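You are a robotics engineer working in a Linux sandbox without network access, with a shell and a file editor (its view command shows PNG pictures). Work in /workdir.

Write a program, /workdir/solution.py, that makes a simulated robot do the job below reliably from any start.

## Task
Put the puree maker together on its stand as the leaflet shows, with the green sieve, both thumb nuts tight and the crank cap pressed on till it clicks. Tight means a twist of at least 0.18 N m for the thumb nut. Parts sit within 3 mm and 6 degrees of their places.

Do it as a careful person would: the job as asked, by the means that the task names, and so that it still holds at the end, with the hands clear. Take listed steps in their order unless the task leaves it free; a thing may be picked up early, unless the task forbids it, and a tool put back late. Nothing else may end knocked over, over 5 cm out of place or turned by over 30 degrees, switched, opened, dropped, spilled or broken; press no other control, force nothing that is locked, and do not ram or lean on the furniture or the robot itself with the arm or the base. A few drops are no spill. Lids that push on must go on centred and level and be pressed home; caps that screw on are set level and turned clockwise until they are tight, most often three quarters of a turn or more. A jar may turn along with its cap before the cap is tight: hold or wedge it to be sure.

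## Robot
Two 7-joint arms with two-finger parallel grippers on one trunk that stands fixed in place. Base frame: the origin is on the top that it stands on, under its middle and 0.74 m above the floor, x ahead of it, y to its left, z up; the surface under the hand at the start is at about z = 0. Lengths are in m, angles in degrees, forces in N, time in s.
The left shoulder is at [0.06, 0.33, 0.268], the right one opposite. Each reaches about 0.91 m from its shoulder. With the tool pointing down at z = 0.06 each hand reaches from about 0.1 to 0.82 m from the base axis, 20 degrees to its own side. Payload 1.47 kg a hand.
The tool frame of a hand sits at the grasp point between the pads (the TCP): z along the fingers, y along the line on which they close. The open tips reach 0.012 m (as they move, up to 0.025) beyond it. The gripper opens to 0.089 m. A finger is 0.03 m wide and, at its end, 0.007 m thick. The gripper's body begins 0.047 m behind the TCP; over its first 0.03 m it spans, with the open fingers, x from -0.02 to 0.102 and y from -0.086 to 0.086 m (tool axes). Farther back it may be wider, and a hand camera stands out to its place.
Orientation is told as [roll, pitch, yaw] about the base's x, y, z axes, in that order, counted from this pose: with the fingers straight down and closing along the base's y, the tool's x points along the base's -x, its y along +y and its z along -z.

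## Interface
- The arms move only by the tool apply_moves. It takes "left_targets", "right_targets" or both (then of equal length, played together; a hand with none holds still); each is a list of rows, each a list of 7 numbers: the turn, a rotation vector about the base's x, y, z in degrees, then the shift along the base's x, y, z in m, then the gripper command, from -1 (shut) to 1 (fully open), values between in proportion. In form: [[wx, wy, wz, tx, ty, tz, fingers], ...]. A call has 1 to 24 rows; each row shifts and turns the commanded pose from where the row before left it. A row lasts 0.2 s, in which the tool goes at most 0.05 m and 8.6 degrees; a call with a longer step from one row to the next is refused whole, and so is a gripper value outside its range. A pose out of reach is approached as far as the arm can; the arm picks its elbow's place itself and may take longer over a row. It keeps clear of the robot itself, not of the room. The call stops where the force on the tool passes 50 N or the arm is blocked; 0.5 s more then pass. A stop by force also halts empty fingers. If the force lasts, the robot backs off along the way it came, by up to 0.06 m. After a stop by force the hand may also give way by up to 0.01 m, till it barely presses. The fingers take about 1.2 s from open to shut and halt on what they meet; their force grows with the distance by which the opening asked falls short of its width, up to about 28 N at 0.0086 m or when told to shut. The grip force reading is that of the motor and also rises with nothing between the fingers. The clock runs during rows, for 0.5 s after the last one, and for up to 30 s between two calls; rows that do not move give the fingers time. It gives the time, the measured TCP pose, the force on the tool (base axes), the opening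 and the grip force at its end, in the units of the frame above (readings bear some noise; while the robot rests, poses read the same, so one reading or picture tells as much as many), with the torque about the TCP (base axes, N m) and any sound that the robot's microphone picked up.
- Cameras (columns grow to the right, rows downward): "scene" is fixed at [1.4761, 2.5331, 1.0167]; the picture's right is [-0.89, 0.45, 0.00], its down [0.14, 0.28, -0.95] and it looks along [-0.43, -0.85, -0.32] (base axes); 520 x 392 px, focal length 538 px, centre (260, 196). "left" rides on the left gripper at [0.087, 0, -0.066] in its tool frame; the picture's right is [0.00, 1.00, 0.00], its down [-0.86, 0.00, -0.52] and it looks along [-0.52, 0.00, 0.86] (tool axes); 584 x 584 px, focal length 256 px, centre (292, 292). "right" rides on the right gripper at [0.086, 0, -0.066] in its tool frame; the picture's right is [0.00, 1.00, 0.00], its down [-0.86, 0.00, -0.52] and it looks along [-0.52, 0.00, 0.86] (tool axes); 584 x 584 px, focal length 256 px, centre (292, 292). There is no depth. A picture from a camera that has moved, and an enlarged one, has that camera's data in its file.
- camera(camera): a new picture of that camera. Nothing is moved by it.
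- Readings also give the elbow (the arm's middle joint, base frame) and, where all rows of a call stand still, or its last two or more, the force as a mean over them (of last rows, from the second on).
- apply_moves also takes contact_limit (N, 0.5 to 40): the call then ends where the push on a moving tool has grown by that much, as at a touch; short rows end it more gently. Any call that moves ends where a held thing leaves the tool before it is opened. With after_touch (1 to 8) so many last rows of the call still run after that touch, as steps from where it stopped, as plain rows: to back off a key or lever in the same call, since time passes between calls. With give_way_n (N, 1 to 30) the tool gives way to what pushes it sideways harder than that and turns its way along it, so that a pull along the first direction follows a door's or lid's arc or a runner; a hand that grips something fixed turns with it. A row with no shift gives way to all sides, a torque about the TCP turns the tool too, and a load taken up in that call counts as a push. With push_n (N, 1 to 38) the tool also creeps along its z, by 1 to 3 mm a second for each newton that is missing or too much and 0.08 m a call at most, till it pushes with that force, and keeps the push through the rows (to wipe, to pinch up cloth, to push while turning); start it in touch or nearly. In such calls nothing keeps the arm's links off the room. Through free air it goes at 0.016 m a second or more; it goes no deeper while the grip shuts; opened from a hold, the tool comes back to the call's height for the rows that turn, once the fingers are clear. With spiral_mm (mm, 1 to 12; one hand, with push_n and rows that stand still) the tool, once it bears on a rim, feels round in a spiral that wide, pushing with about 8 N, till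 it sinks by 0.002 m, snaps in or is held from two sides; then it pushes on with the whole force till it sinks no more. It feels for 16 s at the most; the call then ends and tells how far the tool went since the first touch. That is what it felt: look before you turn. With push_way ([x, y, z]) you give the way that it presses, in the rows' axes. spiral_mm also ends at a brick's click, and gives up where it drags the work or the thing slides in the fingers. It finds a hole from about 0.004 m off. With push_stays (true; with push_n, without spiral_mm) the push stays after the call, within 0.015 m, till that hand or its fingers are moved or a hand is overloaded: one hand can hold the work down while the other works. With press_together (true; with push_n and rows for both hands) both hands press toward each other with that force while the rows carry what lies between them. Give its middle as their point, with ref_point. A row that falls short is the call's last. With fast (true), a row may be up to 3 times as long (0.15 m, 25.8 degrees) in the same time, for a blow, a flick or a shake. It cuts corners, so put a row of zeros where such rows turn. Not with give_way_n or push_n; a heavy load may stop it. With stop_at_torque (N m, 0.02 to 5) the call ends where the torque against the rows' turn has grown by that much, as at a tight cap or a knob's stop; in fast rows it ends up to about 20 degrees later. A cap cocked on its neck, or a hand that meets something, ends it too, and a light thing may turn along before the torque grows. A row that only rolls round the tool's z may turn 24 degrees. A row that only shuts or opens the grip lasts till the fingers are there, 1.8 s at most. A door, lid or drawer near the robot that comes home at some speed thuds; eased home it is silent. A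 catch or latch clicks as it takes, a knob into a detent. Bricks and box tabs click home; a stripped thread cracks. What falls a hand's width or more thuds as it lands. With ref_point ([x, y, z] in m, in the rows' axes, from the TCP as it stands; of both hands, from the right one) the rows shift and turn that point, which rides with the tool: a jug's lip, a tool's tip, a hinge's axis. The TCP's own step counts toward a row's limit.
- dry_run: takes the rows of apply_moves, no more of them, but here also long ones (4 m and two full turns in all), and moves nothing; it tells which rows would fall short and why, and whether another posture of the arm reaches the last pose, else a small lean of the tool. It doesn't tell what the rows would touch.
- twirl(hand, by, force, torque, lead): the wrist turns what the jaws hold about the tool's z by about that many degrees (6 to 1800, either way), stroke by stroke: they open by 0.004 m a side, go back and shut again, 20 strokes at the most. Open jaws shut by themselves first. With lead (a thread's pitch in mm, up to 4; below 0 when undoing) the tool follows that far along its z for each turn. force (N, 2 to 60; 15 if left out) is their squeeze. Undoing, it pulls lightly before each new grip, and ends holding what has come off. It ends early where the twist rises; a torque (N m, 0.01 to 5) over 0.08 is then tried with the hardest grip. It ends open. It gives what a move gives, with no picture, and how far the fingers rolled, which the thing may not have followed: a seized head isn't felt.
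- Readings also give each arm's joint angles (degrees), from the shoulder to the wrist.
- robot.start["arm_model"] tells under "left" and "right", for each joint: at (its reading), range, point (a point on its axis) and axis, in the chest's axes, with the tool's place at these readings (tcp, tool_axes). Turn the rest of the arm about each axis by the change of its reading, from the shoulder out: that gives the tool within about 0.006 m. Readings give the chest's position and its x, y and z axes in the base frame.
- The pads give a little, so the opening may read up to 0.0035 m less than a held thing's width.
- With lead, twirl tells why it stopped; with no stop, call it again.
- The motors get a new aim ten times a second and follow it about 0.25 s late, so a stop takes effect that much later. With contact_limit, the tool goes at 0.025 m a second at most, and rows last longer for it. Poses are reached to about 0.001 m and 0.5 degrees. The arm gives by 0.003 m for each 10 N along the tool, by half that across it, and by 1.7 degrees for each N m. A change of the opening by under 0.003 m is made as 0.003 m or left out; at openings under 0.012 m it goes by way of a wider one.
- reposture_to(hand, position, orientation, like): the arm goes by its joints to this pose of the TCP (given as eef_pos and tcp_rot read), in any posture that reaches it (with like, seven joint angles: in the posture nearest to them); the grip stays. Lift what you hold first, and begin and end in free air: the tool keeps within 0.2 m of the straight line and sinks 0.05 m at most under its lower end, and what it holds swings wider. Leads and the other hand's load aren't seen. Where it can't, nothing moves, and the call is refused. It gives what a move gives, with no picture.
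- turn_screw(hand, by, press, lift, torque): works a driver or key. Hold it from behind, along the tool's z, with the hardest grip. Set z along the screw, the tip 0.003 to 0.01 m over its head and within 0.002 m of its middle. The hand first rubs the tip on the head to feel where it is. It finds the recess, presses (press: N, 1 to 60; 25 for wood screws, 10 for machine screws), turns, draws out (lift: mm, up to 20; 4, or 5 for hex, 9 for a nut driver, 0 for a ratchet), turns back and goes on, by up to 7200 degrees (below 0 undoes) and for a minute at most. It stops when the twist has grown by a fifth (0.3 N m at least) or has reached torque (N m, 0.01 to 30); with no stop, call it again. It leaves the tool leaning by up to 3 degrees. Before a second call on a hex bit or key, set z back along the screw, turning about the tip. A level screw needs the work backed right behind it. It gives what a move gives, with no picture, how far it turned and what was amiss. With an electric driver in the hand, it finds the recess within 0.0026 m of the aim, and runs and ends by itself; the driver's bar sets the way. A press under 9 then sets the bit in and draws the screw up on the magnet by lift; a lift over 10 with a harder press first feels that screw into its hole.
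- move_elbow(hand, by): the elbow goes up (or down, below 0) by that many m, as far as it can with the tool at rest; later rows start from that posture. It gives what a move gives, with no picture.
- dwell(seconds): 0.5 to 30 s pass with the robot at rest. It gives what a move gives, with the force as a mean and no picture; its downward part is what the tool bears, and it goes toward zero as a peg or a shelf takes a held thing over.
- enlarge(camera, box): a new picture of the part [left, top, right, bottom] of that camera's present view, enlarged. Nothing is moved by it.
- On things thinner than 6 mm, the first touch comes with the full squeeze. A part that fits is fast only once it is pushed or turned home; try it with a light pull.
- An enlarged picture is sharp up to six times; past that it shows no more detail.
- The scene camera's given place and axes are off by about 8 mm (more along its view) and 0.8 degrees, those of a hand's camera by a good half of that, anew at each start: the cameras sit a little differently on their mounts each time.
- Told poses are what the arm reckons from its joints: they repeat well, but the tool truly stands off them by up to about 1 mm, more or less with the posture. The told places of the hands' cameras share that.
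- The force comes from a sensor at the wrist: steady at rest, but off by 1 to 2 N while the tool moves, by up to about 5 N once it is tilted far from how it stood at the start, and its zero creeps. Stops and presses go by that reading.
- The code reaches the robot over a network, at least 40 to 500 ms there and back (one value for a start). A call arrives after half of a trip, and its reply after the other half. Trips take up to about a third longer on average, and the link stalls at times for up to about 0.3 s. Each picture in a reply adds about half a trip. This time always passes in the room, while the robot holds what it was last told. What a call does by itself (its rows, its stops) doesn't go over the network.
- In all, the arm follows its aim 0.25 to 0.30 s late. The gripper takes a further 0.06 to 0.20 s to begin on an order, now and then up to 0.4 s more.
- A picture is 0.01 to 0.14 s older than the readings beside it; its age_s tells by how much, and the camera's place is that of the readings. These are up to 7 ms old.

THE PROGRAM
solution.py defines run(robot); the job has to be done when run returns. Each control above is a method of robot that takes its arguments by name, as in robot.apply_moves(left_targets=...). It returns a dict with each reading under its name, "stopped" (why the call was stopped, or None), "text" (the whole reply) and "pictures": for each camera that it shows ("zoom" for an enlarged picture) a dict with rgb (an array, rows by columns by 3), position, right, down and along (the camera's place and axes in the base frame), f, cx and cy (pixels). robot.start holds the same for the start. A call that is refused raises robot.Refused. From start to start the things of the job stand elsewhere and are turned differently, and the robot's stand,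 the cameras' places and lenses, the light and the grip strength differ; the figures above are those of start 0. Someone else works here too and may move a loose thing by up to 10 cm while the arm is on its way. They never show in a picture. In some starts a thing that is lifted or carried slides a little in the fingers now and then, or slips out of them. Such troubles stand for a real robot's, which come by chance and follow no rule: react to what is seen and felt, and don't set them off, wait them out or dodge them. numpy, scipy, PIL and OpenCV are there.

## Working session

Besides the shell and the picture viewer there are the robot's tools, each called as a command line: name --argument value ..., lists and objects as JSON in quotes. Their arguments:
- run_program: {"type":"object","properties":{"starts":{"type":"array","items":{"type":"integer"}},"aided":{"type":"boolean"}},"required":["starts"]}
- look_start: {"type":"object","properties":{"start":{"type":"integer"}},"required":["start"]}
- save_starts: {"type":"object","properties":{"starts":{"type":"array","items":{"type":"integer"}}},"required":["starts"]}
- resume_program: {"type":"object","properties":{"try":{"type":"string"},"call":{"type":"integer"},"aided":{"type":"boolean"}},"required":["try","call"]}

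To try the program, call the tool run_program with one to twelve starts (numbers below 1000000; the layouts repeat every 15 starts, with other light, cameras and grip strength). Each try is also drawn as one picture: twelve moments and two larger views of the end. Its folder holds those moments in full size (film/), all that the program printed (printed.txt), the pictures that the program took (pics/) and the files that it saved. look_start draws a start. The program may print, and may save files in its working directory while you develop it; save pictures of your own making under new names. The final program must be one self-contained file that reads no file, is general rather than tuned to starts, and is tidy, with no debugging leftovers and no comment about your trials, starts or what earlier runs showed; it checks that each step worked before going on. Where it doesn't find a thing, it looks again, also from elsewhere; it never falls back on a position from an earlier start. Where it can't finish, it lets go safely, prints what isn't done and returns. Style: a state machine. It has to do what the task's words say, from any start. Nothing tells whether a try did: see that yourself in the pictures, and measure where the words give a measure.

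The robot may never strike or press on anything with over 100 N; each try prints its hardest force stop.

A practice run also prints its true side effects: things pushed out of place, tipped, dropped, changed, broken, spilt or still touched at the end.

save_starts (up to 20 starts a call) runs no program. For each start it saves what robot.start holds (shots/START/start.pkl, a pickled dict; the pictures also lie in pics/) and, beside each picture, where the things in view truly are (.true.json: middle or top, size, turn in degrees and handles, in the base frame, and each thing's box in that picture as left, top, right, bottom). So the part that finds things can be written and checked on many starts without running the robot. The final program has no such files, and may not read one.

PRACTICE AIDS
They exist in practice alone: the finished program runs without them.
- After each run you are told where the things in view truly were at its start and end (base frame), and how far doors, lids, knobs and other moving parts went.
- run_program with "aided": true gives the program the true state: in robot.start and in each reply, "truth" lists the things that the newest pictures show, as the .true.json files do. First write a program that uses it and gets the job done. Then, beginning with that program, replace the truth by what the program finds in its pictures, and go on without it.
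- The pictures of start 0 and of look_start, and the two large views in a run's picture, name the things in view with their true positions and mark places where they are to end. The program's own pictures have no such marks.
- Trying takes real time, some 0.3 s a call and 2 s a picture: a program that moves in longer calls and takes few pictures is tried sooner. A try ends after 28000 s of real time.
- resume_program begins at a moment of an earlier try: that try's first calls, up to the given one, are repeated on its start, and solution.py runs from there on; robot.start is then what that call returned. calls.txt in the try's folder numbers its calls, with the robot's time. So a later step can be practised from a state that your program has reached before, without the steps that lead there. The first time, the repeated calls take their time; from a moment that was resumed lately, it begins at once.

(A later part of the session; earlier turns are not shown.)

run_program --starts '[154,155,156,157,158,159,160,161,162,163,164,165]' --aided true

```text
start 154: the program ran to its end; ended at 1836 s after 746 calls; force stops 0; side effects: none; picture: runs/032_start154/film.png
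truly, at the start (base frame, m): puree bowl middle [0.36, -0.065, 0.026], turned -165.0 degrees; puree hopper middle [0.238, 0.072, 0.025], turned -44.0 degrees; fine sieve middle [0.099, -0.165, 0.009], turned -111.0 degrees; puree paddle middle [0.435, -0.308, 0.044], turned 172.0 degrees; bridge bar middle [0.303, -0.456, 0.008], turned 157.0 degrees; puree crank middle [0.478, -0.434, 0.02], turned -26.0 degrees; thumb nut middle [0.177, -0.297, 0.009], turned -109.0 degrees; thumb nut middle [0.541, -0.199, 0.009], turned -16.0 degrees; crank cap middle [0.586, -0.225, 0.01], turned 162.0 degrees; leaflet middle [0.547, 0.043, 0.133], turned -49.0 degrees
truly, at the end (base frame, m): puree bowl middle [0.299, -0.189, 0.038], turned 140.0 degrees; puree hopper middle [0.288, 0.039, 0.025], turned -52.0 degrees; fine sieve middle [0.099, -0.165, 0.009], turned -111.0 degrees; puree paddle middle [0.435, -0.308, 0.044], turned 172.0 degrees; bridge bar middle [0.303, -0.456, 0.008], turned 157.0 degrees; puree crank middle [0.478, -0.434, 0.02], turned -26.0 degrees; thumb nut middle [0.338, -0.38, 0.009], turned 180.0 degrees; thumb nut middle [0.541, -0.199, 0.009], turned -16.0 degrees; crank cap middle [0.586, -0.225, 0.01], turned 162.0 degrees
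The bowl slipped out of the fingers.
The hopper slipped out of the fingers.
solution.py:1480: UserWarning: Gimbal lock detected. Setting third angle to zero since it is not possible to uniquely determine all angles.
  return hand.reposture(q) or self.park(hand) and hand.reposture(q)
Too many tries at the hopper.
Not done: hopper, green sieve, paddle, bridge bar, first thumb nut, second thumb nut, crank, crank cap.

start 155: the program ran to its end; ended at 1914 s after 986 calls; force stops 0; side effects: none; picture: runs/032_start155/film.png
truly, at the start (base frame, m): puree bowl middle [0.439, 0.361, 0.026], turned -140.0 degrees; puree hopper middle [0.543, 0.266, 0.025], turned -133.0 degrees; fine sieve middle [0.511, 0.506, 0.009], turned -92.0 degrees; puree paddle middle [0.244, 0.034, 0.044], turned -21.0 degrees; bridge bar middle [0.171, -0.088, 0.008], turned 142.0 degrees; puree crank middle [0.097, 0.141, 0.02], turned 90.0 degrees; thumb nut middle [0.314, 0.321, 0.009], turned 1.0 degrees; thumb nut middle [0.428, 0.185, 0.009], turned 124.0 degrees; crank cap middle [0.331, 0.095, 0.01], turned -166.0 degrees; leaflet middle [0.556, 0.007, 0.133], turned -135.0 degrees
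truly, at the end (base frame, m): puree bowl middle [0.308, 0.194, 0.038], turned 144.0 degrees; puree hopper middle [0.307, 0.195, 0.093], turned 45.0 degrees; fine sieve middle [0.307, 0.195, 0.08], turned -123.0 degrees; puree paddle middle [0.308, 0.193, 0.118], turned -15.0 degrees; bridge bar middle [0.307, 0.195, 0.126], turned -135.0 degrees; puree crank middle [0.282, 0.201, 0.156], turned 166.0 degrees; thumb nut middle [0.247, 0.134, 0.134], turned -70.0 degrees; thumb nut middle [0.368, 0.255, 0.134], turned 112.0 degrees; crank cap middle [0.308, 0.195, 0.16], turned -86.0 degrees
The hopper slipped out of the fingers.
The green sieve slipped out of the fingers.
The first thumb nut slipped out of the fingers.
The crank slipped out of the fingers.
The crank cap slipped out of the fingers.
The puree maker is assembled.

start 156: the program ran to its end; ended at 905 s after 450 calls; force stops 0; side effects: none; picture: runs/032_start156/film.png
truly, at the start (base frame, m): puree bowl middle [0.395, -0.084, 0.026], turned -130.0 degrees; puree hopper middle [0.238, 0.05, 0.025], turned 146.0 degrees; fine sieve middle [0.004, -0.141, 0.009], turned 23.0 degrees; puree paddle middle [0.49, -0.166, 0.044], turned -110.0 degrees; bridge bar middle [0.354, -0.421, 0.008], turned 13.0 degrees; puree crank middle [0.627, -0.266, 0.02], turned -166.0 degrees; thumb nut middle [0.195, -0.234, 0.009], turned -29.0 degrees; thumb nut middle [0.483, -0.327, 0.009], turned 166.0 degrees; crank cap middle [0.52, -0.466, 0.01], turned -74.0 degrees; leaflet middle [0.535, 0.082, 0.133], turned -39.0 degrees
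truly, at the end (base frame, m): puree bowl middle [0.3, -0.188, 0.038], turned 170.0 degrees; puree hopper middle [0.301, -0.187, 0.093], turned -45.0 degrees; fine sieve middle [0.301, -0.188, 0.08], turned -67.0 degrees; puree paddle middle [0.3, -0.186, 0.118], turned -175.0 degrees; bridge bar middle [0.301, -0.187, 0.126], turned 135.0 degrees; puree crank middle [0.627, -0.266, 0.02], turned -166.0 degrees; thumb nut middle [0.24, -0.127, 0.134], turned -178.0 degrees; crank cap middle [0.52, -0.466, 0.01], turned -74.0 degrees
The bowl slipped out of the fingers.
The hopper slipped out of the fingers.
The second thumb nut slipped out of the fingers.
The second thumb nut was not found.
Not done: second thumb nut, crank, crank cap.

start 157: the program ran to its end; ended at 1167 s after 526 calls; force stops 0; side effects: none; picture: runs/032_start157/film.png
truly, at the start (base frame, m): puree bowl middle [0.018, -0.194, 0.026], turned -23.0 degrees; puree hopper middle [0.24, -0.024, 0.025], turned 57.0 degrees; fine sieve middle [0.105, 0.05, 0.009], turned 44.0 degrees; puree paddle middle [0.225, -0.414, 0.044], turned -24.0 degrees; bridge bar middle [0.59, -0.508, 0.008], turned -60.0 degrees; puree crank middle [0.302, -0.472, 0.02], turned -129.0 degrees; thumb nut middle [0.243, -0.267, 0.009], turned 132.0 degrees; thumb nut middle [0.373, -0.348, 0.009], turned -179.0 degrees; crank cap middle [0.426, -0.229, 0.01], turned 89.0 degrees; leaflet middle [0.609, -0.03, 0.133], turned -42.0 degrees
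truly, at the end (base frame, m): puree bowl middle [0.3, -0.189, 0.038], turned -114.0 degrees; puree hopper middle [0.301, -0.188, 0.093], turned -45.0 degrees; fine sieve middle [0.3, -0.188, 0.08], turned 58.0 degrees; puree paddle middle [0.302, -0.187, 0.118], turned 75.0 degrees; bridge bar middle [0.3, -0.187, 0.126], turned -45.0 degrees; puree crank middle [0.292, -0.213, 0.156], turned -105.0 degrees; thumb nut middle [0.361, -0.248, 0.134], turned 171.0 degrees; crank cap middle [0.3, -0.187, 0.16], turned 120.0 degrees
The bowl slipped out of the fingers.
The hopper slipped out of the fingers.
The second thumb nut slipped out of the fingers.
The crank slipped out of the fingers.
The puree maker is assembled.

start 158: the program ran to its end; ended at 1334 s after 597 calls; force stops 2, the hardest at 50 N; side effects: none; picture: runs/032_start158/film.png
truly, at the start (base frame, m): puree bowl middle [0.024, 0.21, 0.026], turned -93.0 degrees; puree hopper middle [0.258, 0.25, 0.025], turned 89.0 degrees; fine sieve middle [0.124, 0.48, 0.009], turned 11.0 degrees; puree paddle middle [0.241, -0.046, 0.044], turned -66.0 degrees; bridge bar middle [0.056, -0.205, 0.008], turned 5.0 degrees; puree crank middle [0.241, -0.193, 0.02], turned -92.0 degrees; thumb nut middle [0.147, -0.101, 0.009], turned -28.0 degrees; thumb nut middle [0.362, 0.055, 0.009], turned -121.0 degrees; crank cap middle [0.329, -0.189, 0.01], turned 99.0 degrees; stoneware crock middle [0.55, -0.345, 0.043], turned -90.0 degrees; coarse sieve middle [0.27, 0.515, 0.009], turned -90.0 degrees; leaflet middle [0.533, 0.029, 0.133], turned -88.0 degrees
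truly, at the end (base frame, m): puree bowl middle [0.179, 0.104, 0.038], turned 10.0 degrees; puree hopper middle [0.18, 0.105, 0.093], turned -90.0 degrees; fine sieve middle [0.18, 0.105, 0.08], turned -65.0 degrees; puree paddle middle [0.178, 0.104, 0.118], turned -89.0 degrees; bridge bar middle [0.179, 0.105, 0.126], turned -90.0 degrees; puree crank middle [0.241, -0.193, 0.02], turned -92.0 degrees; thumb nut middle [0.18, 0.19, 0.134], turned -63.0 degrees; thumb nut middle [0.18, 0.02, 0.142], turned -150.0 degrees; crank cap middle [0.26, -0.2, 0.01], turned 122.0 degrees
The hopper slipped out of the fingers.
solution.py:1480: UserWarning: Gimbal lock detected. Setting third angle to zero since it is not possible to uniquely determine all angles.
  return hand.reposture(q) or self.park(hand) and hand.reposture(q)
The paddle slipped out of the fingers.
The second thumb nut slipped out of the fingers.
The second thumb nut cannot be brought back.
Not done: second thumb nut, crank, crank cap.

start 159: the program ran to its end; ended at 2518 s after 814 calls; force stops 0; side effects: none; picture: runs/032_start159/film.png
truly, at the start (base frame, m): puree bowl middle [0.271, 0.357, 0.026], turned -111.0 degrees; puree hopper middle [0.52, 0.219, 0.025], turned -134.0 degrees; fine sieve middle [0.43, 0.538, 0.009], turned 97.0 degrees; puree paddle middle [0.206, -0.066, 0.044], turned -91.0 degrees; bridge bar middle [0.342, -0.072, 0.008], turned 58.0 degrees; puree crank middle [0.177, 0.228, 0.02], turned 57.0 degrees; thumb nut middle [0.371, 0.105, 0.009], turned 117.0 degrees; leaflet middle [0.595, -0.032, 0.133], turned -134.0 degrees
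truly, at the end (base frame, m): puree bowl middle [0.309, 0.194, 0.038], turned -103.0 degrees; puree hopper middle [0.307, 0.195, 0.093], turned -135.0 degrees; fine sieve middle [0.308, 0.194, 0.08], turned 33.0 degrees; puree paddle middle [0.309, 0.192, 0.118], turned -15.0 degrees; bridge bar middle [0.308, 0.194, 0.126], turned 45.0 degrees; puree crank middle [0.297, 0.229, 0.111], turned -130.0 degrees; thumb nut middle [0.247, 0.134, 0.134], turned -160.0 degrees; thumb nut middle [0.368, 0.255, 0.134], turned 72.0 degrees
The bowl slipped out of the fingers.
The green sieve slipped out of the fingers.
The first thumb nut slipped out of the fingers.
The crank slipped out of the fingers.
Too many tries at the crank.
Not done: crank, crank cap.

start 160: the program ran to its end; ended at 1380 s after 555 calls; force stops 0; side effects: none; picture: runs/032_start160/film.png
truly, at the start (base frame, m): puree bowl middle [0.281, 0.401, 0.026], turned 26.0 degrees; puree hopper middle [0.517, 0.293, 0.025], turned -24.0 degrees; fine sieve middle [0.603, 0.534, 0.009], turned 86.0 degrees; puree paddle middle [0.177, 0.114, 0.045], turned -31.0 degrees; bridge bar middle [0.167, -0.182, 0.008], turned -13.0 degrees; puree crank middle [0.384, 0.035, 0.02], turned 77.0 degrees; thumb nut middle [0.347, 0.101, 0.009], turned 102.0 degrees; thumb nut middle [0.087, -0.066, 0.009], turned 85.0 degrees; crank cap middle [0.232, -0.035, 0.01], turned 179.0 degrees; leaflet middle [0.607, -0.016, 0.133], turned -130.0 degrees
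truly, at the end (base frame, m): puree bowl middle [0.308, 0.195, 0.038], turned -50.0 degrees; puree hopper middle [0.307, 0.195, 0.093], turned 45.0 degrees; fine sieve middle [0.308, 0.195, 0.08], turned 45.0 degrees; puree paddle middle [0.308, 0.193, 0.118], turned -14.0 degrees; bridge bar middle [0.307, 0.195, 0.126], turned 45.0 degrees; puree crank middle [0.281, 0.201, 0.156], turned 165.0 degrees; thumb nut middle [0.368, 0.255, 0.134], turned 95.0 degrees; thumb nut middle [0.247, 0.134, 0.134], turned 48.0 degrees; crank cap middle [0.307, 0.195, 0.16], turned 41.0 degrees
The bowl slipped out of the fingers.
The green sieve slipped out of the fingers.
The bridge bar slipped out of the fingers.
The crank slipped out of the fingers.
The crank cap slipped out of the fingers.
The puree maker is assembled.

start 161: the program ran to its end; ended at 1370 s after 677 calls; force stops 0; side effects: none; picture: runs/032_start161/film.png
truly, at the start (base frame, m): puree bowl middle [0.434, 0.118, 0.026], turned -146.0 degrees; puree hopper middle [0.545, 0.264, 0.025], turned -131.0 degrees; fine sieve middle [0.345, 0.397, 0.009], turned 51.0 degrees; puree paddle middle [0.331, 0.02, 0.044], turned 34.0 degrees; bridge bar middle [0.024, 0.139, 0.008], turned -22.0 degrees; puree crank middle [0.138, 0.062, 0.02], turned -151.0 degrees; thumb nut middle [0.199, -0.157, 0.009], turned 94.0 degrees; thumb nut middle [0.189, 0.287, 0.009], turned -158.0 degrees; leaflet middle [0.609, 0.007, 0.133], turned -127.0 degrees
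truly, at the end (base frame, m): puree bowl middle [0.307, 0.193, 0.038], turned -127.0 degrees; puree hopper middle [0.308, 0.194, 0.093], turned 45.0 degrees; fine sieve middle [0.308, 0.194, 0.08], turned -72.0 degrees; puree paddle middle [0.31, 0.196, 0.118], turned 105.0 degrees; bridge bar middle [0.308, 0.195, 0.126], turned 45.0 degrees; puree crank middle [0.282, 0.202, 0.156], turned 165.0 degrees; thumb nut middle [0.247, 0.134, 0.134], turned 93.0 degrees; thumb nut middle [0.368, 0.255, 0.134], turned -88.0 degrees; crank cap middle [0.308, 0.195, 0.16], turned -77.0 degrees
The bowl slipped out of the fingers.
The green sieve slipped out of the fingers.
The second thumb nut slipped out of the fingers.
The crank slipped out of the fingers.
The crank cap slipped out of the fingers.
The puree maker is assembled.

start 162: the program ran to its end; ended at 1295 s after 622 calls; force stops 0; side effects: none; picture: runs/032_start162/film.png
truly, at the start (base frame, m): puree bowl middle [0.171, -0.224, 0.026], turned -139.0 degrees; puree hopper middle [0.277, -0.023, 0.025], turned 75.0 degrees; fine sieve middle [0.091, -0.11, 0.009], turned -56.0 degrees; puree paddle middle [0.488, -0.23, 0.044], turned 4.0 degrees; bridge bar middle [0.382, -0.445, 0.008], turned 128.0 degrees; puree crank middle [0.597, -0.309, 0.02], turned 166.0 degrees; thumb nut middle [0.415, -0.159, 0.009], turned -42.0 degrees; thumb nut middle [0.311, -0.312, 0.009], turned 122.0 degrees; crank cap middle [0.697, -0.269, 0.01], turned 32.0 degrees; leaflet middle [0.569, 0.013, 0.133], turned -44.0 degrees
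truly, at the end (base frame, m): puree bowl middle [0.299, -0.188, 0.038], turned -25.0 degrees; puree hopper middle [0.3, -0.187, 0.093], turned -45.0 degrees; fine sieve middle [0.3, -0.188, 0.08], turned -12.0 degrees; puree paddle middle [0.303, -0.187, 0.118], turned 75.0 degrees; bridge bar middle [0.3, -0.187, 0.126], turned 135.0 degrees; puree crank middle [0.294, -0.213, 0.156], turned -105.0 degrees; thumb nut middle [0.24, -0.127, 0.134], turned 20.0 degrees; thumb nut middle [0.361, -0.248, 0.134], turned 50.0 degrees; crank cap middle [0.301, -0.187, 0.16], turned 60.0 degrees
The bowl slipped out of the fingers.
The hopper slipped out of the fingers.
solution.py:1480: UserWarning: Gimbal lock detected. Setting third angle to zero since it is not possible to uniquely determine all angles.
  return hand.reposture(q) or self.park(hand) and hand.reposture(q)
The bridge bar slipped out of the fingers.
The crank slipped out of the fingers.
The puree maker is assembled.

start 163: the program ran to its end; ended at 1272 s after 499 calls; force stops 0; side effects: none; picture: runs/032_start163/film.png
truly, at the start (base frame, m): puree bowl middle [0.093, 0.167, 0.026], turned 174.0 degrees; puree hopper middle [0.353, 0.301, 0.025], turned -87.0 degrees; fine sieve middle [0.213, 0.404, 0.009], turned 91.0 degrees; puree paddle middle [0.312, -0.139, 0.044], turned 149.0 degrees; bridge bar middle [0.179, -0.118, 0.008], turned 80.0 degrees; puree crank middle [0.396, 0.124, 0.02], turned -33.0 degrees; thumb nut middle [0.077, -0.087, 0.009], turned -70.0 degrees; thumb nut middle [0.46, -0.139, 0.009], turned -78.0 degrees; crank cap middle [0.394, -0.303, 0.01], turned 91.0 degrees; leaflet middle [0.572, 0.185, 0.133], turned -89.0 degrees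; coarse sieve middle [0.32, 0.515, 0.009], turned -90.0 degrees; stoneware crock middle [0.6, -0.345, 0.043], turned -90.0 degrees
truly, at the end (base frame, m): puree bowl middle [0.231, 0.104, 0.038], turned -141.0 degrees; puree hopper middle [0.23, 0.105, 0.093], turned -90.0 degrees; fine sieve middle [0.231, 0.105, 0.08], turned 15.0 degrees; puree paddle middle [0.231, 0.106, 0.118], turned 151.0 degrees; bridge bar middle [0.23, 0.104, 0.126], turned 90.0 degrees; puree crank middle [0.208, 0.091, 0.156], turned -149.0 degrees; thumb nut middle [0.23, 0.19, 0.134], turned -122.0 degrees; thumb nut middle [0.23, 0.02, 0.134], turned -72.0 degrees; crank cap middle [0.231, 0.104, 0.16], turned 132.0 degrees
The hopper slipped out of the fingers.
The paddle slipped out of the fingers.
The second thumb nut slipped out of the fingers.
The crank slipped out of the fingers.
The crank cap slipped out of the fingers.
The puree maker is assembled.

start 164: the program ran to its end; ended at 792 s after 445 calls; force stops 0; side effects: none; picture: runs/032_start164/film.png
truly, at the start (base frame, m): puree bowl middle [0.375, 0.413, 0.026], turned -156.0 degrees; puree hopper middle [0.551, 0.262, 0.025], turned -132.0 degrees; fine sieve middle [0.46, 0.523, 0.009], turned -10.0 degrees; puree paddle middle [0.181, -0.155, 0.044], turned -133.0 degrees; bridge bar middle [0.117, -0.024, 0.008], turned 43.0 degrees; puree crank middle [0.325, 0.041, 0.02], turned -63.0 degrees; thumb nut middle [0.264, 0.306, 0.009], turned 9.0 degrees; thumb nut middle [0.397, 0.134, 0.009], turned 10.0 degrees; leaflet middle [0.555, -0.033, 0.133], turned -129.0 degrees; coarse sieve middle [0.661, 0.421, 0.009], turned -135.0 degrees
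truly, at the end (base frame, m): puree bowl middle [0.308, 0.195, 0.038], turned 98.0 degrees; puree hopper middle [0.307, 0.195, 0.093], turned 45.0 degrees; fine sieve middle [0.308, 0.195, 0.08], turned -73.0 degrees; puree paddle middle [0.305, 0.195, 0.118], turned -135.0 degrees; bridge bar middle [0.308, 0.195, 0.126], turned 45.0 degrees; puree crank middle [0.325, 0.041, 0.02], turned -63.0 degrees; thumb nut middle [0.319, -0.06, 0.009], turned 0.0 degrees; thumb nut middle [0.331, 0.181, 0.085], turned 0.0 degrees; crank cap middle [0.157, 0.164, 0.01], turned -20.0 degrees
The bowl slipped out of the fingers.
The green sieve slipped out of the fingers.
The first thumb nut slipped out of the fingers.
The first thumb nut was not found.
Not done: first thumb nut, second thumb nut, crank, crank cap.

start 165: the program ran to its end; ended at 1609 s after 692 calls; force stops 0; side effects: none; picture: runs/032_start165/film.png
truly, at the start (base frame, m): puree bowl middle [0.314, 0.38, 0.026], turned -173.0 degrees; puree hopper middle [0.495, 0.289, 0.025], turned -141.0 degrees; fine sieve middle [0.417, 0.519, 0.009], turned -38.0 degrees; puree paddle middle [0.209, 0.256, 0.044], turned 144.0 degrees; bridge bar middle [0.276, -0.131, 0.008], turned -47.0 degrees; puree crank middle [0.057, 0.093, 0.02], turned 144.0 degrees; thumb nut middle [0.299, 0.061, 0.009], turned -39.0 degrees; thumb nut middle [0.175, 0.153, 0.009], turned -40.0 degrees; leaflet middle [0.555, -0.036, 0.133], turned -141.0 degrees; coarse sieve middle [0.661, 0.421, 0.009], turned -135.0 degrees
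truly, at the end (base frame, m): puree bowl middle [0.308, 0.194, 0.038], turned -151.0 degrees; puree hopper middle [0.307, 0.194, 0.093], turned -135.0 degrees; fine sieve middle [0.308, 0.194, 0.08], turned -158.0 degrees; puree paddle middle [0.309, 0.195, 0.118], turned 108.0 degrees; bridge bar middle [0.308, 0.194, 0.126], turned 45.0 degrees; puree crank middle [0.282, 0.199, 0.156], turned 167.0 degrees; thumb nut middle [0.368, 0.255, 0.134], turned -24.0 degrees; thumb nut middle [0.247, 0.134, 0.134], turned -16.0 degrees; crank cap middle [0.308, 0.193, 0.16], turned -58.0 degrees
The bowl slipped out of the fingers.
The green sieve slipped out of the fingers.
The bridge bar slipped out of the fingers.
The crank slipped out of the fingers.
The crank cap slipped out of the fingers.
The puree maker is assembled.
```

```bash
cd /workdir && ls && wc -l src/*.py && cat build.py && cat lg.sh && cat ed.py
```

```text
b2.sh
build.py
c1.py
c2.py
core.py
dev.py
dims.py
dl.py
dl.sh
ed.py
g1.py
g2.py
g3.py
g4.py
kin.py
kin2.py
lg.sh
lib0.py
log.txt
mont.py
o1.py
o10.py
o11.py
o12.py
o13.py
o14.py
o15.py
o16.py
o17.py
o18.py
o19.py
o2.py
o20.py
o21.py
o22.py
o23.py
o24.py
o25.py
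o26.py
o27.py
o28.py
o29.py
o3.py
o30.py
o31.py
o32.py
o33.py
o34.py
o35.py
o36.py
o37.py
o38.py
o39.py
o4.py
o40.py
o41.py
o42.py
o43.py
o44.py
o45.py
o46.py
o47.py
o48.py
o49.py
o5.py
o50.py
o51.py
o52.py
o53.py
o54.py
o55.py
o56.py
o57.py
o58.py
o6.py
o7.py
o8.py
o9.py
off.py
pics
runs
rv.py
shots
show_truth.py
sm.py
solution.py
src
start0
t_dev.py
t_drop.py
t_drop2.py
t_drop3.py
t_hop.py
t_miss.py
t_probe.py
t_skip.py
t_slip.py
t_survey.py
t_track.py
t_twist.py
tmp
v1.py
v2.py
   97 src/a_base.py
   92 src/b_kin.py
  234 src/c_shape.py
  229 src/d_view.py
  242 src/e_scene.py
  141 src/f_hand.py
  367 src/g_plan.py
  507 src/h_job.py
 1909 total
import sys,glob,re
src=''.join(open(f).read() for f in sorted(glob.glob('/workdir/src/*.py')))
clean=re.sub(r'(?m)^ *note\(.*\n','',src)
open('/workdir/core.py','w').write(clean)
for f in sys.argv[1:]: src+='\n\n'+open(f).read()
open('/workdir/solution.py','w').write(src if sys.argv[1:] else clean)
#!/bin/bash
# lg.sh run [from-pattern]
f=runs/${1/_/_start}/log.txt
sed -n "/${2:-cal right}/,\$p" $f | sed 's/stopped in row [0-9]* (\w* hand)://; s/; the commanded pose is now the measured one//; s/(1 is at the shoulder)//; s/it sank and bears again, or is held from two sides/sank/; s/ tool went since the first touch//' | awk '/\* dry/{n++; if(n>2) next} !/\* dry/{n=0} {print}' | cut -c1-${3:-210}
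import re
def sub(f,a,b):
    f='src/'+f+'.py'; s=open(f).read(); assert s.count(a)==1,(f,s.count(a),a); open(f,'w').write(s.replace(a,b))
def body(name,new,f='h_job'):
    f='src/'+f+'.py'; s=open(f).read()
    m=re.search(r'(?ms)^    def %s\(self.*?(?=^\n(    def|    @|    #|\n(def|class|#|@) ?)|\Z)'%name,s); open(f,'w').write(s[:m.start()]+new.lstrip('\n')+s[m.end():])
def func(f,name,new):
    f='src/'+f+'.py'; s=open(f).read()
    m=re.search(r'(?ms)^def %s\(.*?(?=^\n\n\S|\Z)'%name,s); open(f,'w').write(s[:m.start()]+new.lstrip('\n')+s[m.end():])
```

```bash
cd /workdir && cat src/h_job.py
```

```text
# ---------------------------------------------------------------- the job

IN_HAND = (0.0007, 0.0005, 0.0004, 0.006, 0.012, 0.008, 0.03)
SLID = (0.0008, 0.0005, 0.0015, 0.008, 0.03, 0.01, 0.03)
ON_STAND = (0.002, 0.002, 0.001, 0.01, 0.01, 0.05)
FINE = (0.004, 0.002, 0.001, 0.0005)
LEAST_QUALITY = {PADDLE: 0.3, BAR: 0.4}  # On the stand, other parts hide or match many of their edges.
RIM_HELD, PLAY = (BOWL, HOPPER), 3  # These sit so many times less exactly in the fingers, and swing easily.
LOOKOUTS = np.array(list(product((0.2, 0.45), (-0.45, -0.15, 0.15, 0.45), (0,))))
NUT_TORQUE, THREAD_PITCH_MM, CAP_FORCE = 0.3, 1.25, 30
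MOST_TRIES = 30


class Trouble(Exception):
    """A step cannot be finished."""


class Job:
    """The state machine: each state is a method that returns the next one, or None at the end."""

    def __init__(self, robot):
        self.robot, self.hands = robot, []
        self.hands += [Hand(robot, side, self.hands) for side in SIDES]
        self.scene = Scene([hand.arm.shoulder[:2] for hand in self.hands])
        self.todo = list(STEPS)
        self.hand = self.hands[1]
        self.views, self.set_aside = [], []
        self.plan = self.held = None
        self.tries = self.doubts = 0

    def run(self):
        state = self.survey
        try:
            while state:
                state = state()
        except (Trouble, self.robot.Refused) as trouble:
            print(trouble)
            if self.held:
                self.let_go()
        self.park(self.hand)
        missing = [step.name for step in self.todo if step.yaws]
        print("Not done: " + ", ".join(missing) + "." if missing else "The puree maker is assembled.")

    @property
    def step(self):
        return self.todo[0]

    @property
    def thing(self):
        return self.scene[self.step.name]

    def count_try(self, what):
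        self.tries += 1
        if self.tries > MOST_TRIES:
            raise Trouble(f"Too many tries at the {what}.")

    # Getting about

    def rise(self, hand):
        """Bring a hand high above the table, sideways too if the other arm is in the way."""
        if hand.pose.p[2] < ALOFT - 0.01:
            shifts = np.concatenate([[0 * UP], *(disc(radius, 0.0, sides=8) for radius in (0.05, 0.1))])
            goals = [aloft(hand, hand.pose).shifted(shift) for shift in shifts]
            hand.move(next(filter(hand.can_follow, goals), goals[0]))

    def park(self, hand):
        self.rise(hand)
        return hand.reposture(PARKED[hand.side])

    def travel(self, hand, q):
        """Bring a hand to a posture high above the table, with the other one out of the way."""
        if self.hand is not hand:
            self.park(self.hand)
        self.hand = hand
        self.rise(hand)
        return hand.reposture(q) or self.park(hand) and hand.reposture(q)

    def look_round(self, spot, ways=(0, np.pi), distance=0.0):
        """Views of a spot from above, the camera looking in each of the ways in turn."""
        for way in ways:
            tool = tool_at(spot, way).shifted(-distance * turn(2, way)[:, 0]).at_height(ALOFT)
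            q, _, hand = min(((*posture_for(hand, tool), hand) for hand in self.hands),
                             key=lambda choice: choice[1] + (choice[2] is not self.hand))
            if q is not None and self.travel(hand, q):
                yield hand.look()

    def let_go(self):
        """Lower a held part till it bears on something, open the fingers and draw back."""
        if self.held:
            lowest = (self.hand.pose @ self.held)(self.thing.shape.corners)[:, 2].min()
            self.hand.touch(self.hand.pose.shifted(-(lowest + 0.002) * UP))
        self.open_up()

    def open_up(self):
        self.held = None
        self.hand.set_opening(self.plan.grasp.opening)
        self.hand.move(backed(self.hand.pose, HOVER if self.plan.grasp.rough else BACK_OFF))

    # Measuring

    @property
    def gripping(self):
        grasp, width = self.plan.grasp, self.hand.width
        return 0.0025 < width < grasp.width + 0.01 if grasp.rough else abs(width - grasp.width) < 0.003

    def measure(self, guess, *options):
        """The part's pose near a guess and the quality of that fit, from a close look."""
        shape = self.thing.shape
        return locate(shape, [self.hand.look(guess(shape.cloud))], guess, *options)

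    def measure_held(self):
        """Find how the part sits in the fingers, and give the angle by which it has swung since last measured.

        It counts as slid only where that fits clearly better.
        """
        hand, shape = self.hand, self.thing.shape
        view = hand.look((hand.pose @ self.held)(shape.cloud))
        frame, pads = view.camera.inverse() @ hand.pose, Pose((0, 0, 0.015))
        down, play = unit(-hand.pose.R[2] * (1, 0, 1)), PLAY if shape in RIM_HELD else 1

        def attempt(spread, slide, swing, spin):
            def held(x):
                change = nudge(x[:6] + (*(slide * down), 0, swing, 0))
                return pads @ change @ pads.inverse() @ self.held @ spin @ Pose.level(0, 0, 0, x[6])

            x, quality = fit(shape, [view], lambda x, _: frame @ held(x), play * np.array(spread), FINE)
            return quality - 4 * abs(slide + x[2]) - 0.2 * abs(swing + x[4]), held(x)

        found = [(0.35, self.held)] + [attempt(IN_HAND, 0, 0, spin) for spin in shape.spins]
        if max(score for score, _ in found) < 0.7:
            swings = rad([0, -7, 7, -14, 14] if shape in (BAR, CRANK, *RIM_HELD) else [0])
            starts = product(np.arange(0, 0.016, 0.003), swings, shape.spins)
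            found += [(score - 0.12, held) for score, held in (attempt(SLID, *start) for start in starts)]
        score, held = max(found, key=lambda item: item[0])
        note("  held", hand.width, score, (held.p - self.held.p) * 1000, deg(rotvec(held.R @ self.held.R.T)), len(found))
        swung, self.held = norm(rotvec(held.R @ self.held.R.T)), held
        return swung

    # States: getting to know the table

    def survey(self):
        """Look over the table with both hands and find the stand and the leaflet."""
        scene, self.views = self.scene, []
        self.count_try("stand")
        for hand in self.hands:
            hand.grip = 1.0
            hand.move(hand.pose.at_height(0.42))
        for hand in self.hands:
            views = [hand.look() for way in (60, 5, -50)
                     if self.travel(hand, rad([way * SIDES[hand.side], -55, 0, 133, 0, 71, 0]))]
            hand.balance(views)
            self.views += views
        more = chain.from_iterable(map(self.look_round, LOOKOUTS))
        while not scene.find_stand(self.views):
            self.views.append(next(more, None))
            if self.views[-1] is None:
                raise Trouble("The stand and its leaflet were not found.")
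        return self.calibrate

    def calibrate(self):
        """Fit each camera's mount, and the stand as that arm sees it, from views all round."""
        scene, stand = self.scene, self.scene.stand
        for hand in self.hands[::-1]:
            out = stand.pose.p - hand.arm.shoulder
            poses = [tool_at(stand.pose.p + z * UP, np.arctan2(out[1], out[0]) + np.pi + rad(way))
                     for way, z in ((-120, 0.34), (-120, 0.3), (-40, 0.21), (40, 0.3), (120, 0.21))]
            q, _ = posture_for(hand, poses[0])
            if q is None or not self.travel(hand, q):
                return self.survey
            views = []
            for pose in poses[1:]:
                hand.move(pose)
                views.append(hand.look(stand.pose(STAND.cloud), 0.02))
            guess = scene.search(stand, views[:1], [views[0].open_table()], stand.pose.p, 0.03) or stand.pose
            guess = Pose.level(*guess.p[:2], 0, stand.pose.yaw + wrap(guess.yaw - stand.pose.yaw, np.pi))
            x, quality = fit(
                STAND, views, lambda x, view: (view.told @ nudge(x)).inverse() @ guess @ Pose.level(*x[6:8], 0, x[8]),
                [0.004] * 3 + [0.008] * 3 + [0.01, 0.01, 0.03], (0.016, 0.012, 0.008, 0.004, 0.002, 0.001, 0.001))
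            note("cal", hand.side, x[:6] * 1000, (guess @ Pose.level(*x[6:8], 0, x[8])).p * 1000, deg(guess.yaw + x[8]), quality)
            if quality < 0.55:
                return self.survey
            hand.mount, hand.stand = nudge(x), guess @ Pose.level(*x[6:8], 0, x[8])
            stand.pose = hand.stand
        scene.update(self.views)
        self.todo[:0], self.tries = early_steps(scene, self.hands), 0
        note("missing", [t.name for t in scene.things if t.pose is None], "early", [s.name for s in self.todo if not s.yaws])
        return self.choose

    def search(self):
        """Look for the part anew: below the hand, then round the stand and all over the table, near places first."""
        thing, stand = self.thing, self.scene.stand.pose
        thing.pose = thing.rest = None
        self.rise(self.hand)
        self.scene.update([self.hand.look()])
        here, sides = self.hand.pose.p * (1, 1, 0), stand.yaw + rad([90, 180, 270, 0])
        rounds = [(norm(spot - here), spot, self.look_round(spot)) for spot in LOOKOUTS]
        rounds.append((norm(stand.p - here) - 0.1, stand.p, self.look_round(stand.p, sides, 0.1)))
        for _, spot, more in sorted(rounds, key=lambda item: item[0]):
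            views = []
            while thing.pose is None and (view := next(more, None)):
                views.append(view)
                self.scene.update([view])
            if thing.pose is None and len(views) > 1:
                thing.pose = self.scene.search_askew(thing, views, spot, 0.15)
            note("  search", len(views), thing.pose and thing.pose.p)
            if thing.pose:
                return self.examine
        raise Trouble(f"The {thing.name} was not found.")

    def examine(self):
        """Look closely from several sides to tell how the part lies, or that it is something else."""
        thing = self.thing
        self.count_try(thing.name)
        views = [hand.look(thing.cloud, 0.035) for hand, q in viewpoints(thing, self.scene, self.hands)
                 if self.travel(hand, q)]
        if not views:
            raise Trouble(f"The {thing.name} lies out of reach.")
        if self.scene.identify(thing, views):
            return self.choose
        thing.false_spots.append(thing.cloud)
        return self.search

    # States: fetching a part

    def choose(self):
        """Plan how to take the part; where that is hard, set aside a neighbour or draw the part into the open."""
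        self.count_try(self.step.name)
        if self.thing.pose is None:
            return self.search
        planner = Planner(self.step, self.scene, self.hands)
        self.plan = planner.best()
        if self.plan is None or self.plan.cost > HARD:
            if not self.step.yaws:
                return self.next_step
            if self.make_room():
                return self.choose
            self.plan = planner.first_of(planner.shiftings()) or self.plan
        return self.approach if self.plan else self.search

    def make_room(self):
        """Put first a step that sets aside a neighbour of the part, each at most once; False if there is none."""
        def gap(step):
            other = self.scene[step.name]
            if other is self.thing or other.pose is None or other.mounted or other in self.set_aside:
                return np.inf
            return norm(other.cloud - self.thing.middle).min()

        for step in sorted(STEPS, key=gap):
            aside = replace(step, yaws=())
            if gap(step) < 0.1 and Planner(aside, self.scene, self.hands).best():
                note("  ROOM", step.name, gap(step))
                self.set_aside.append(self.scene[step.name])
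                self.todo.insert(0, aside)
                return True
        return False

    def approach(self):
        """Go to above the part and look whether it and its neighbours still lie as planned for."""
        plan, hand = self.plan, self.plan.hand
        if not (hand is self.hand and abs(hand.q - plan.stage).max() < rad(12) or self.travel(hand, plan.stage)):
            return self.shun(plan.pick)
        hand.set_opening(plan.grasp.opening)
        note(self.step.name.upper(), hand.side, "cost", plan.cost, "FALLEN", deg(self.thing.pose.tilt), deg(plan.goal.tilt), "lean", 180 - deg((self.thing.pose @ plan.grasp.tool).tilt), plan.grasp.width, plan.goal.p, deg(plan.pick).round().astype(int), deg(plan.place).round().astype(int)) if plan.grasp.rough else None
        if plan.grasp.rough:
            return self.relay
        moved = self.scene.update([hand.look()])
        note(self.step.name.upper(), hand.side, "cost", plan.cost, "aside" * plan.aside, int(plan.grasp.cost * 10), deg(plan.pick).round().astype(int), deg(plan.place).round().astype(int), ["MOVED " + t.name for t in moved])
        return self.choose if moved else self.rehearse

    def shun(self, posture):
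        """Try again, if possible in another way."""
        note("  shun", "pick" if posture is self.plan.pick else "place")
        self.plan.hand.shunned.append(posture)
        return self.choose

    def route(self, start, held, lead=()):
        """A way for the held part to above its goal that the arm can follow, and leave again; else None."""
        hand, plan = self.hand, self.plan
        down = plan.goal @ held.inverse()
        end, out = down.shifted((self.entry + 0.012) * UP), backed(down, BACK_OFF)
        paths = carry_paths(plan, start, end, held, self.thing.shape, self.scene.obstacles(but=self.thing))
        return next((path for path in paths if hand.can_follow(*lead, *path, down, out, aloft(hand, out))), None)

    def rehearse(self):
        """Make sure that the arm can go the whole way before it takes the part."""
        plan = self.plan
        tool = self.thing.pose @ plan.grasp.tool
        lead = backed(tool, HOVER), tool, tool.shifted(LIFT * UP)
        if not self.hand.can_follow(*lead, tool.shifted(0.1 * UP)):
            return self.shun(plan.pick)
        return self.grasp if self.route(lead[-1], plan.grasp.tool.inverse(), lead) else self.shun(plan.place)

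    def descend(self, tool):
        """Go down round a part, feeling for anything in the way; True if the hand got there."""
        hand = self.hand
        touched = any(hand.touch(backed(tool, distance)) for distance in (0.01, 0.0))
        if touched and not self.plan.grasp.rough or not hand.near(tool, 0.004, 2):
            note("  blocked", tool.inverse()(hand.pose.p) * 1000, deg(rotvec(hand.pose.R @ tool.R.T)), hand.force)
            hand.shunned.append(self.plan.pick)
            return False
        return True

    def relay(self):
        """Take a part that lies badly, turn it high above the table, lay it down, and see how it lies then."""
        hand, plan = self.hand, self.plan
        tool, goal = self.thing.pose @ plan.grasp.tool, plan.goal @ plan.grasp.tool
        hover = backed(tool, HOVER)
        over, cost = posture_for(hand, aloft(hand, goal).shifted(0.04 * UP), plan.place)
        if cost > 20:
            return self.shun(plan.place)
        if not (hand.can_follow(hover, tool, hover, aloft(hand, hover)) and hand.move(hover)):
            return self.shun(plan.pick)
        if self.descend(tool):
            hand.set_opening(0)
            note("  TURN", hand.width)
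        if self.gripping:
            self.held = plan.grasp.tool.inverse()
            points, out = self.scene.obstacles(but=self.thing), [tool.shifted(z * UP) for z in (0.01, 0.03, 0.06)]
            if any(clearance(pose, hand.width, points) < 0.003 for pose in out) or not hand.can_follow(*out):
                out = [tool.shifted(0.005 * UP), hover]
            if not hand.move(*out, contact_limit=15):
                self.open_up()
                hand.shunned.append(plan.pick)
                return self.search
            for q, high, low in ((over, goal.shifted(0.1 * UP), goal.shifted(LIFT * UP)), (plan.stage, hover, tool)):
                if (self.travel(hand, q) and hand.can_follow(high, low, backed(low, HOVER))
                        and hand.move(high) and not hand.touch(low)):
                    break
                hand.shunned.append(plan.place)
        self.let_go()
        return self.search

    def grasp(self):
        """Measure the part from close by, go down round it and close the fingers."""
        hand, thing, plan = self.hand, self.thing, self.plan
        tool = thing.pose @ plan.grasp.tool
        if not hand.move(backed(tool, HOVER)):
            return self.shun(plan.pick)
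        pose, quality = self.measure(thing.pose)
        note("  hover", (pose.p - thing.pose.p)[:2] * 1000, deg(wrap(pose.yaw - thing.pose.yaw)), quality)
        if quality < 0.4:
            self.doubts += 1
            return self.shun(plan.pick) if self.doubts % 2 else self.search
        thing.pose, tool = pose, pose @ plan.grasp.tool
        if self.descend(tool):
            found, quality = self.measure(pose, PLANAR, FINE)
            note("  down", (found.p - pose.p)[:2] * 1000, deg(wrap(found.yaw - pose.yaw)), quality)
            if quality > 0.35 and norm(found.p - pose.p) < 0.004:
                off_centre = tool.R[:, 1] * ((hand.pose.p - tool.p) @ tool.R[:, 1])
                self.held = hand.pose.inverse() @ pose.shifted(off_centre)
                hand.set_opening(0)
                if self.gripping:
                    return self.lift
                note("  missed", hand.width)
        self.open_up()
        return self.choose

    def lift(self):
        """Lift the part and see that it has come along."""
        self.hand.move(self.hand.pose.shifted(LIFT * UP), step=0.02)
        return self.carry if self.gripping else self.lost

    def carry(self):
        """Bring the part to above its goal."""
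        hand, plan = self.hand, self.plan
        self.measure_held()
        path = self.route(hand.pose, self.held)
        if path:
            hand.move(*path, step=0.03)
        note("  carried", path and hand.near(path[-1], 0.004, 2.5), path and (path[0] @ self.held).p[2], deg(hand.q - plan.place).round().astype(int))
        if not self.gripping:
            return self.lost
        return self.seat if path and hand.near(path[-1], 0.01, 5) else self.put_back

    def put_back(self):
        """Bring the part back to where it lay, to take it anew."""
        plan = self.plan
        note("  put back")
        if plan.goal is self.thing.pose:
            raise Trouble(f"The {self.step.name} cannot be brought back.")
        plan.hand.shunned.append(plan.place)
        self.plan = replace(plan, goal=self.thing.pose, aside=True, pick=self.hand.q, place=plan.pick)
        return self.carry

    def lost(self):
        """The part has left the fingers: feel for it at its place if it was right above that, else look for it."""
        hand, plan = self.hand, self.plan
        print(f"The {self.step.name} slipped out of the fingers.")
        note("  LOST", hand.pose.p, hand.width)
        self.held = None
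        hand.set_opening(plan.grasp.opening)
        above = norm((hand.pose.p - (plan.goal @ plan.grasp.tool).p)[:2]) < 0.01
        return self.retake if above and not plan.aside else self.search

    def retake(self):
        """Draw out a part that lies loose at its place, to put it on afresh."""
        hand, plan = self.hand, self.plan
        self.count_try(self.step.name)
        tool = plan.goal.shifted(self.step.rest * UP) @ plan.grasp.tool
        if hand.move(backed(tool, BACK_OFF)):
            hand.touch(tool)
            hand.set_opening(0)
        note("  RETAKE", tool.inverse()(hand.pose.p) * 1000, hand.width)
        if not self.gripping:
            self.open_up()
            return self.search
        self.held = plan.grasp.tool.inverse()
        hand.move(hand.pose.shifted((self.entry + 0.012) * UP), step=0.01)
        return self.put_back if self.gripping else self.lost

    # States: putting it on

    @property
    def entry(self):
        return 0.004 if self.plan.aside else self.step.entry

    def seat(self):
        """Lower the part onto its place, feeling round for the way in where it bears too soon."""
        hand, plan, shape, top = self.hand, self.plan, self.thing.shape, self.hand.pose
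        rest, gently = (0, False) if plan.aside else (self.step.rest, shape in RIM_HELD)
        for _ in range(3):
            self.measure_held()
            tool = plan.goal.shifted(rest * UP) @ self.held.inverse()
            hand.move(tool.shifted((self.entry - rest + 0.01) * UP), step=0.02)
            hand.sound = None
            if self.gripping:
                hand.touch(tool.shifted(-0.003 * UP), gently)
            note("  touch", (hand.pose.p - tool.p) * 1000, hand.force)
            if not self.gripping:
                return self.lost
            if plan.aside:
                return self.release
            for _ in range(1 + gently):
                if hand.pose.p[2] - tool.p[2] > 0.002:
                    hand.stay(4, push_n=3 if gently else 10, spiral_mm=3, push_way=[0, 0, -1])
                    hand.touch(hand.pose.at_height(min(hand.pose.p[2], tool.p[2] - 0.003)), gently)
                    note("  SPIRAL", (hand.pose.p - tool.p) * 1000, hand.force)
            if hand.pose.p[2] - tool.p[2] < 0.003 and not (gently and self.measure_held() > rad(4)):
                return {NUT: self.tighten, CAP: self.press}.get(shape, self.release)
            hand.move(hand.pose.at_height(tool.p[2] + self.entry - rest), top, step=0.01)
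        return self.put_back if self.gripping else self.lost

    def tighten(self):
        """Run the thumb nut down its stud until the twist is reached."""
        hand = self.hand
        self.held = None
        for _ in range(7):
            hand.call("twirl", hand=hand.side, by=1800, force=15, torque=NUT_TORQUE, lead=THREAD_PITCH_MM)
            note("  twirl", (hand.pose.p - (self.plan.goal @ self.plan.grasp.tool).p) * 1000, deg(hand.q[6]), hand.width, hand.force)
            if "rose to the torque" in (hand.reply["stopped"] or ""):
                return self.release
            if hand.width < 0.015:
                return self.lost
        self.open_up()
        raise Trouble(f"The {self.step.name} does not get tight.")

    def press(self):
        """Press the cap on till it clicks."""
        hand = self.hand
        tool = self.plan.goal @ self.held.inverse()
        hand.stay(12, push_n=CAP_FORCE, push_way=[0, 0, -1])
        note("  press", (hand.pose.p - tool.p) * 1000, hand.force)
        hand.move(hand.pose.shifted(0.0003 * max(hand.force[2], 0) * UP))
        if hand.sound:
            return self.release
        hand.move(hand.pose.at_height(tool.p[2] + self.entry + 0.012), step=0.01)
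        self.count_try(self.step.name)
        return self.seat if self.gripping else self.lost

    def release(self):
        """Let go, draw back and check that the part sits where it should, from further sides if need be."""
        hand, plan, thing, shape = self.hand, self.plan, self.thing, self.thing.shape
        self.open_up()
        if plan.aside:
            found, quality = self.measure(plan.goal)
            thing.pose = found if quality > 0.4 else plan.goal
            return self.choose if self.step.yaws else self.next_step
        shape, play = (shape.only(shape.edges[:, 2] > 0.01), PLAY) if shape in RIM_HELD else (shape, 1)
        views = []
        for spin in rad([0, 70, -70]):
            pose = Pose(hand.pose.p, turn(2, spin) @ (plan.goal @ plan.grasp.tool).R)
            if spin and not (hand.can_follow(pose) and hand.move(pose)):
                continue
            views.append(hand.look(plan.goal(shape.cloud)))
            found, quality = locate(shape, views, plan.goal, play * np.array(ON_STAND), FINE)
            note("  check", plan.goal.inverse()(found.p) * 1000, deg(rotvec(plan.goal.R.T @ found.R)), quality)
            if quality > LEAST_QUALITY.get(shape, 0.5) and norm(found.p - plan.goal.p) < 0.004 and found.tilt < rad(3):
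                thing.pose, thing.mounted = plan.goal, True
                return self.next_step
        if thing.shape in (NUT, CAP):
            raise Trouble(f"The {self.step.name} is fast, but not seen in its place.")
        return self.retake

    def next_step(self):
        self.todo.pop(0)
        self.tries = self.doubts = 0
        for hand in self.hands:
            hand.shunned.clear()
        if not self.todo:
            return None
        return self.examine if self.thing.rest.tip else self.choose


def run(robot):
    Job(robot).run()
```

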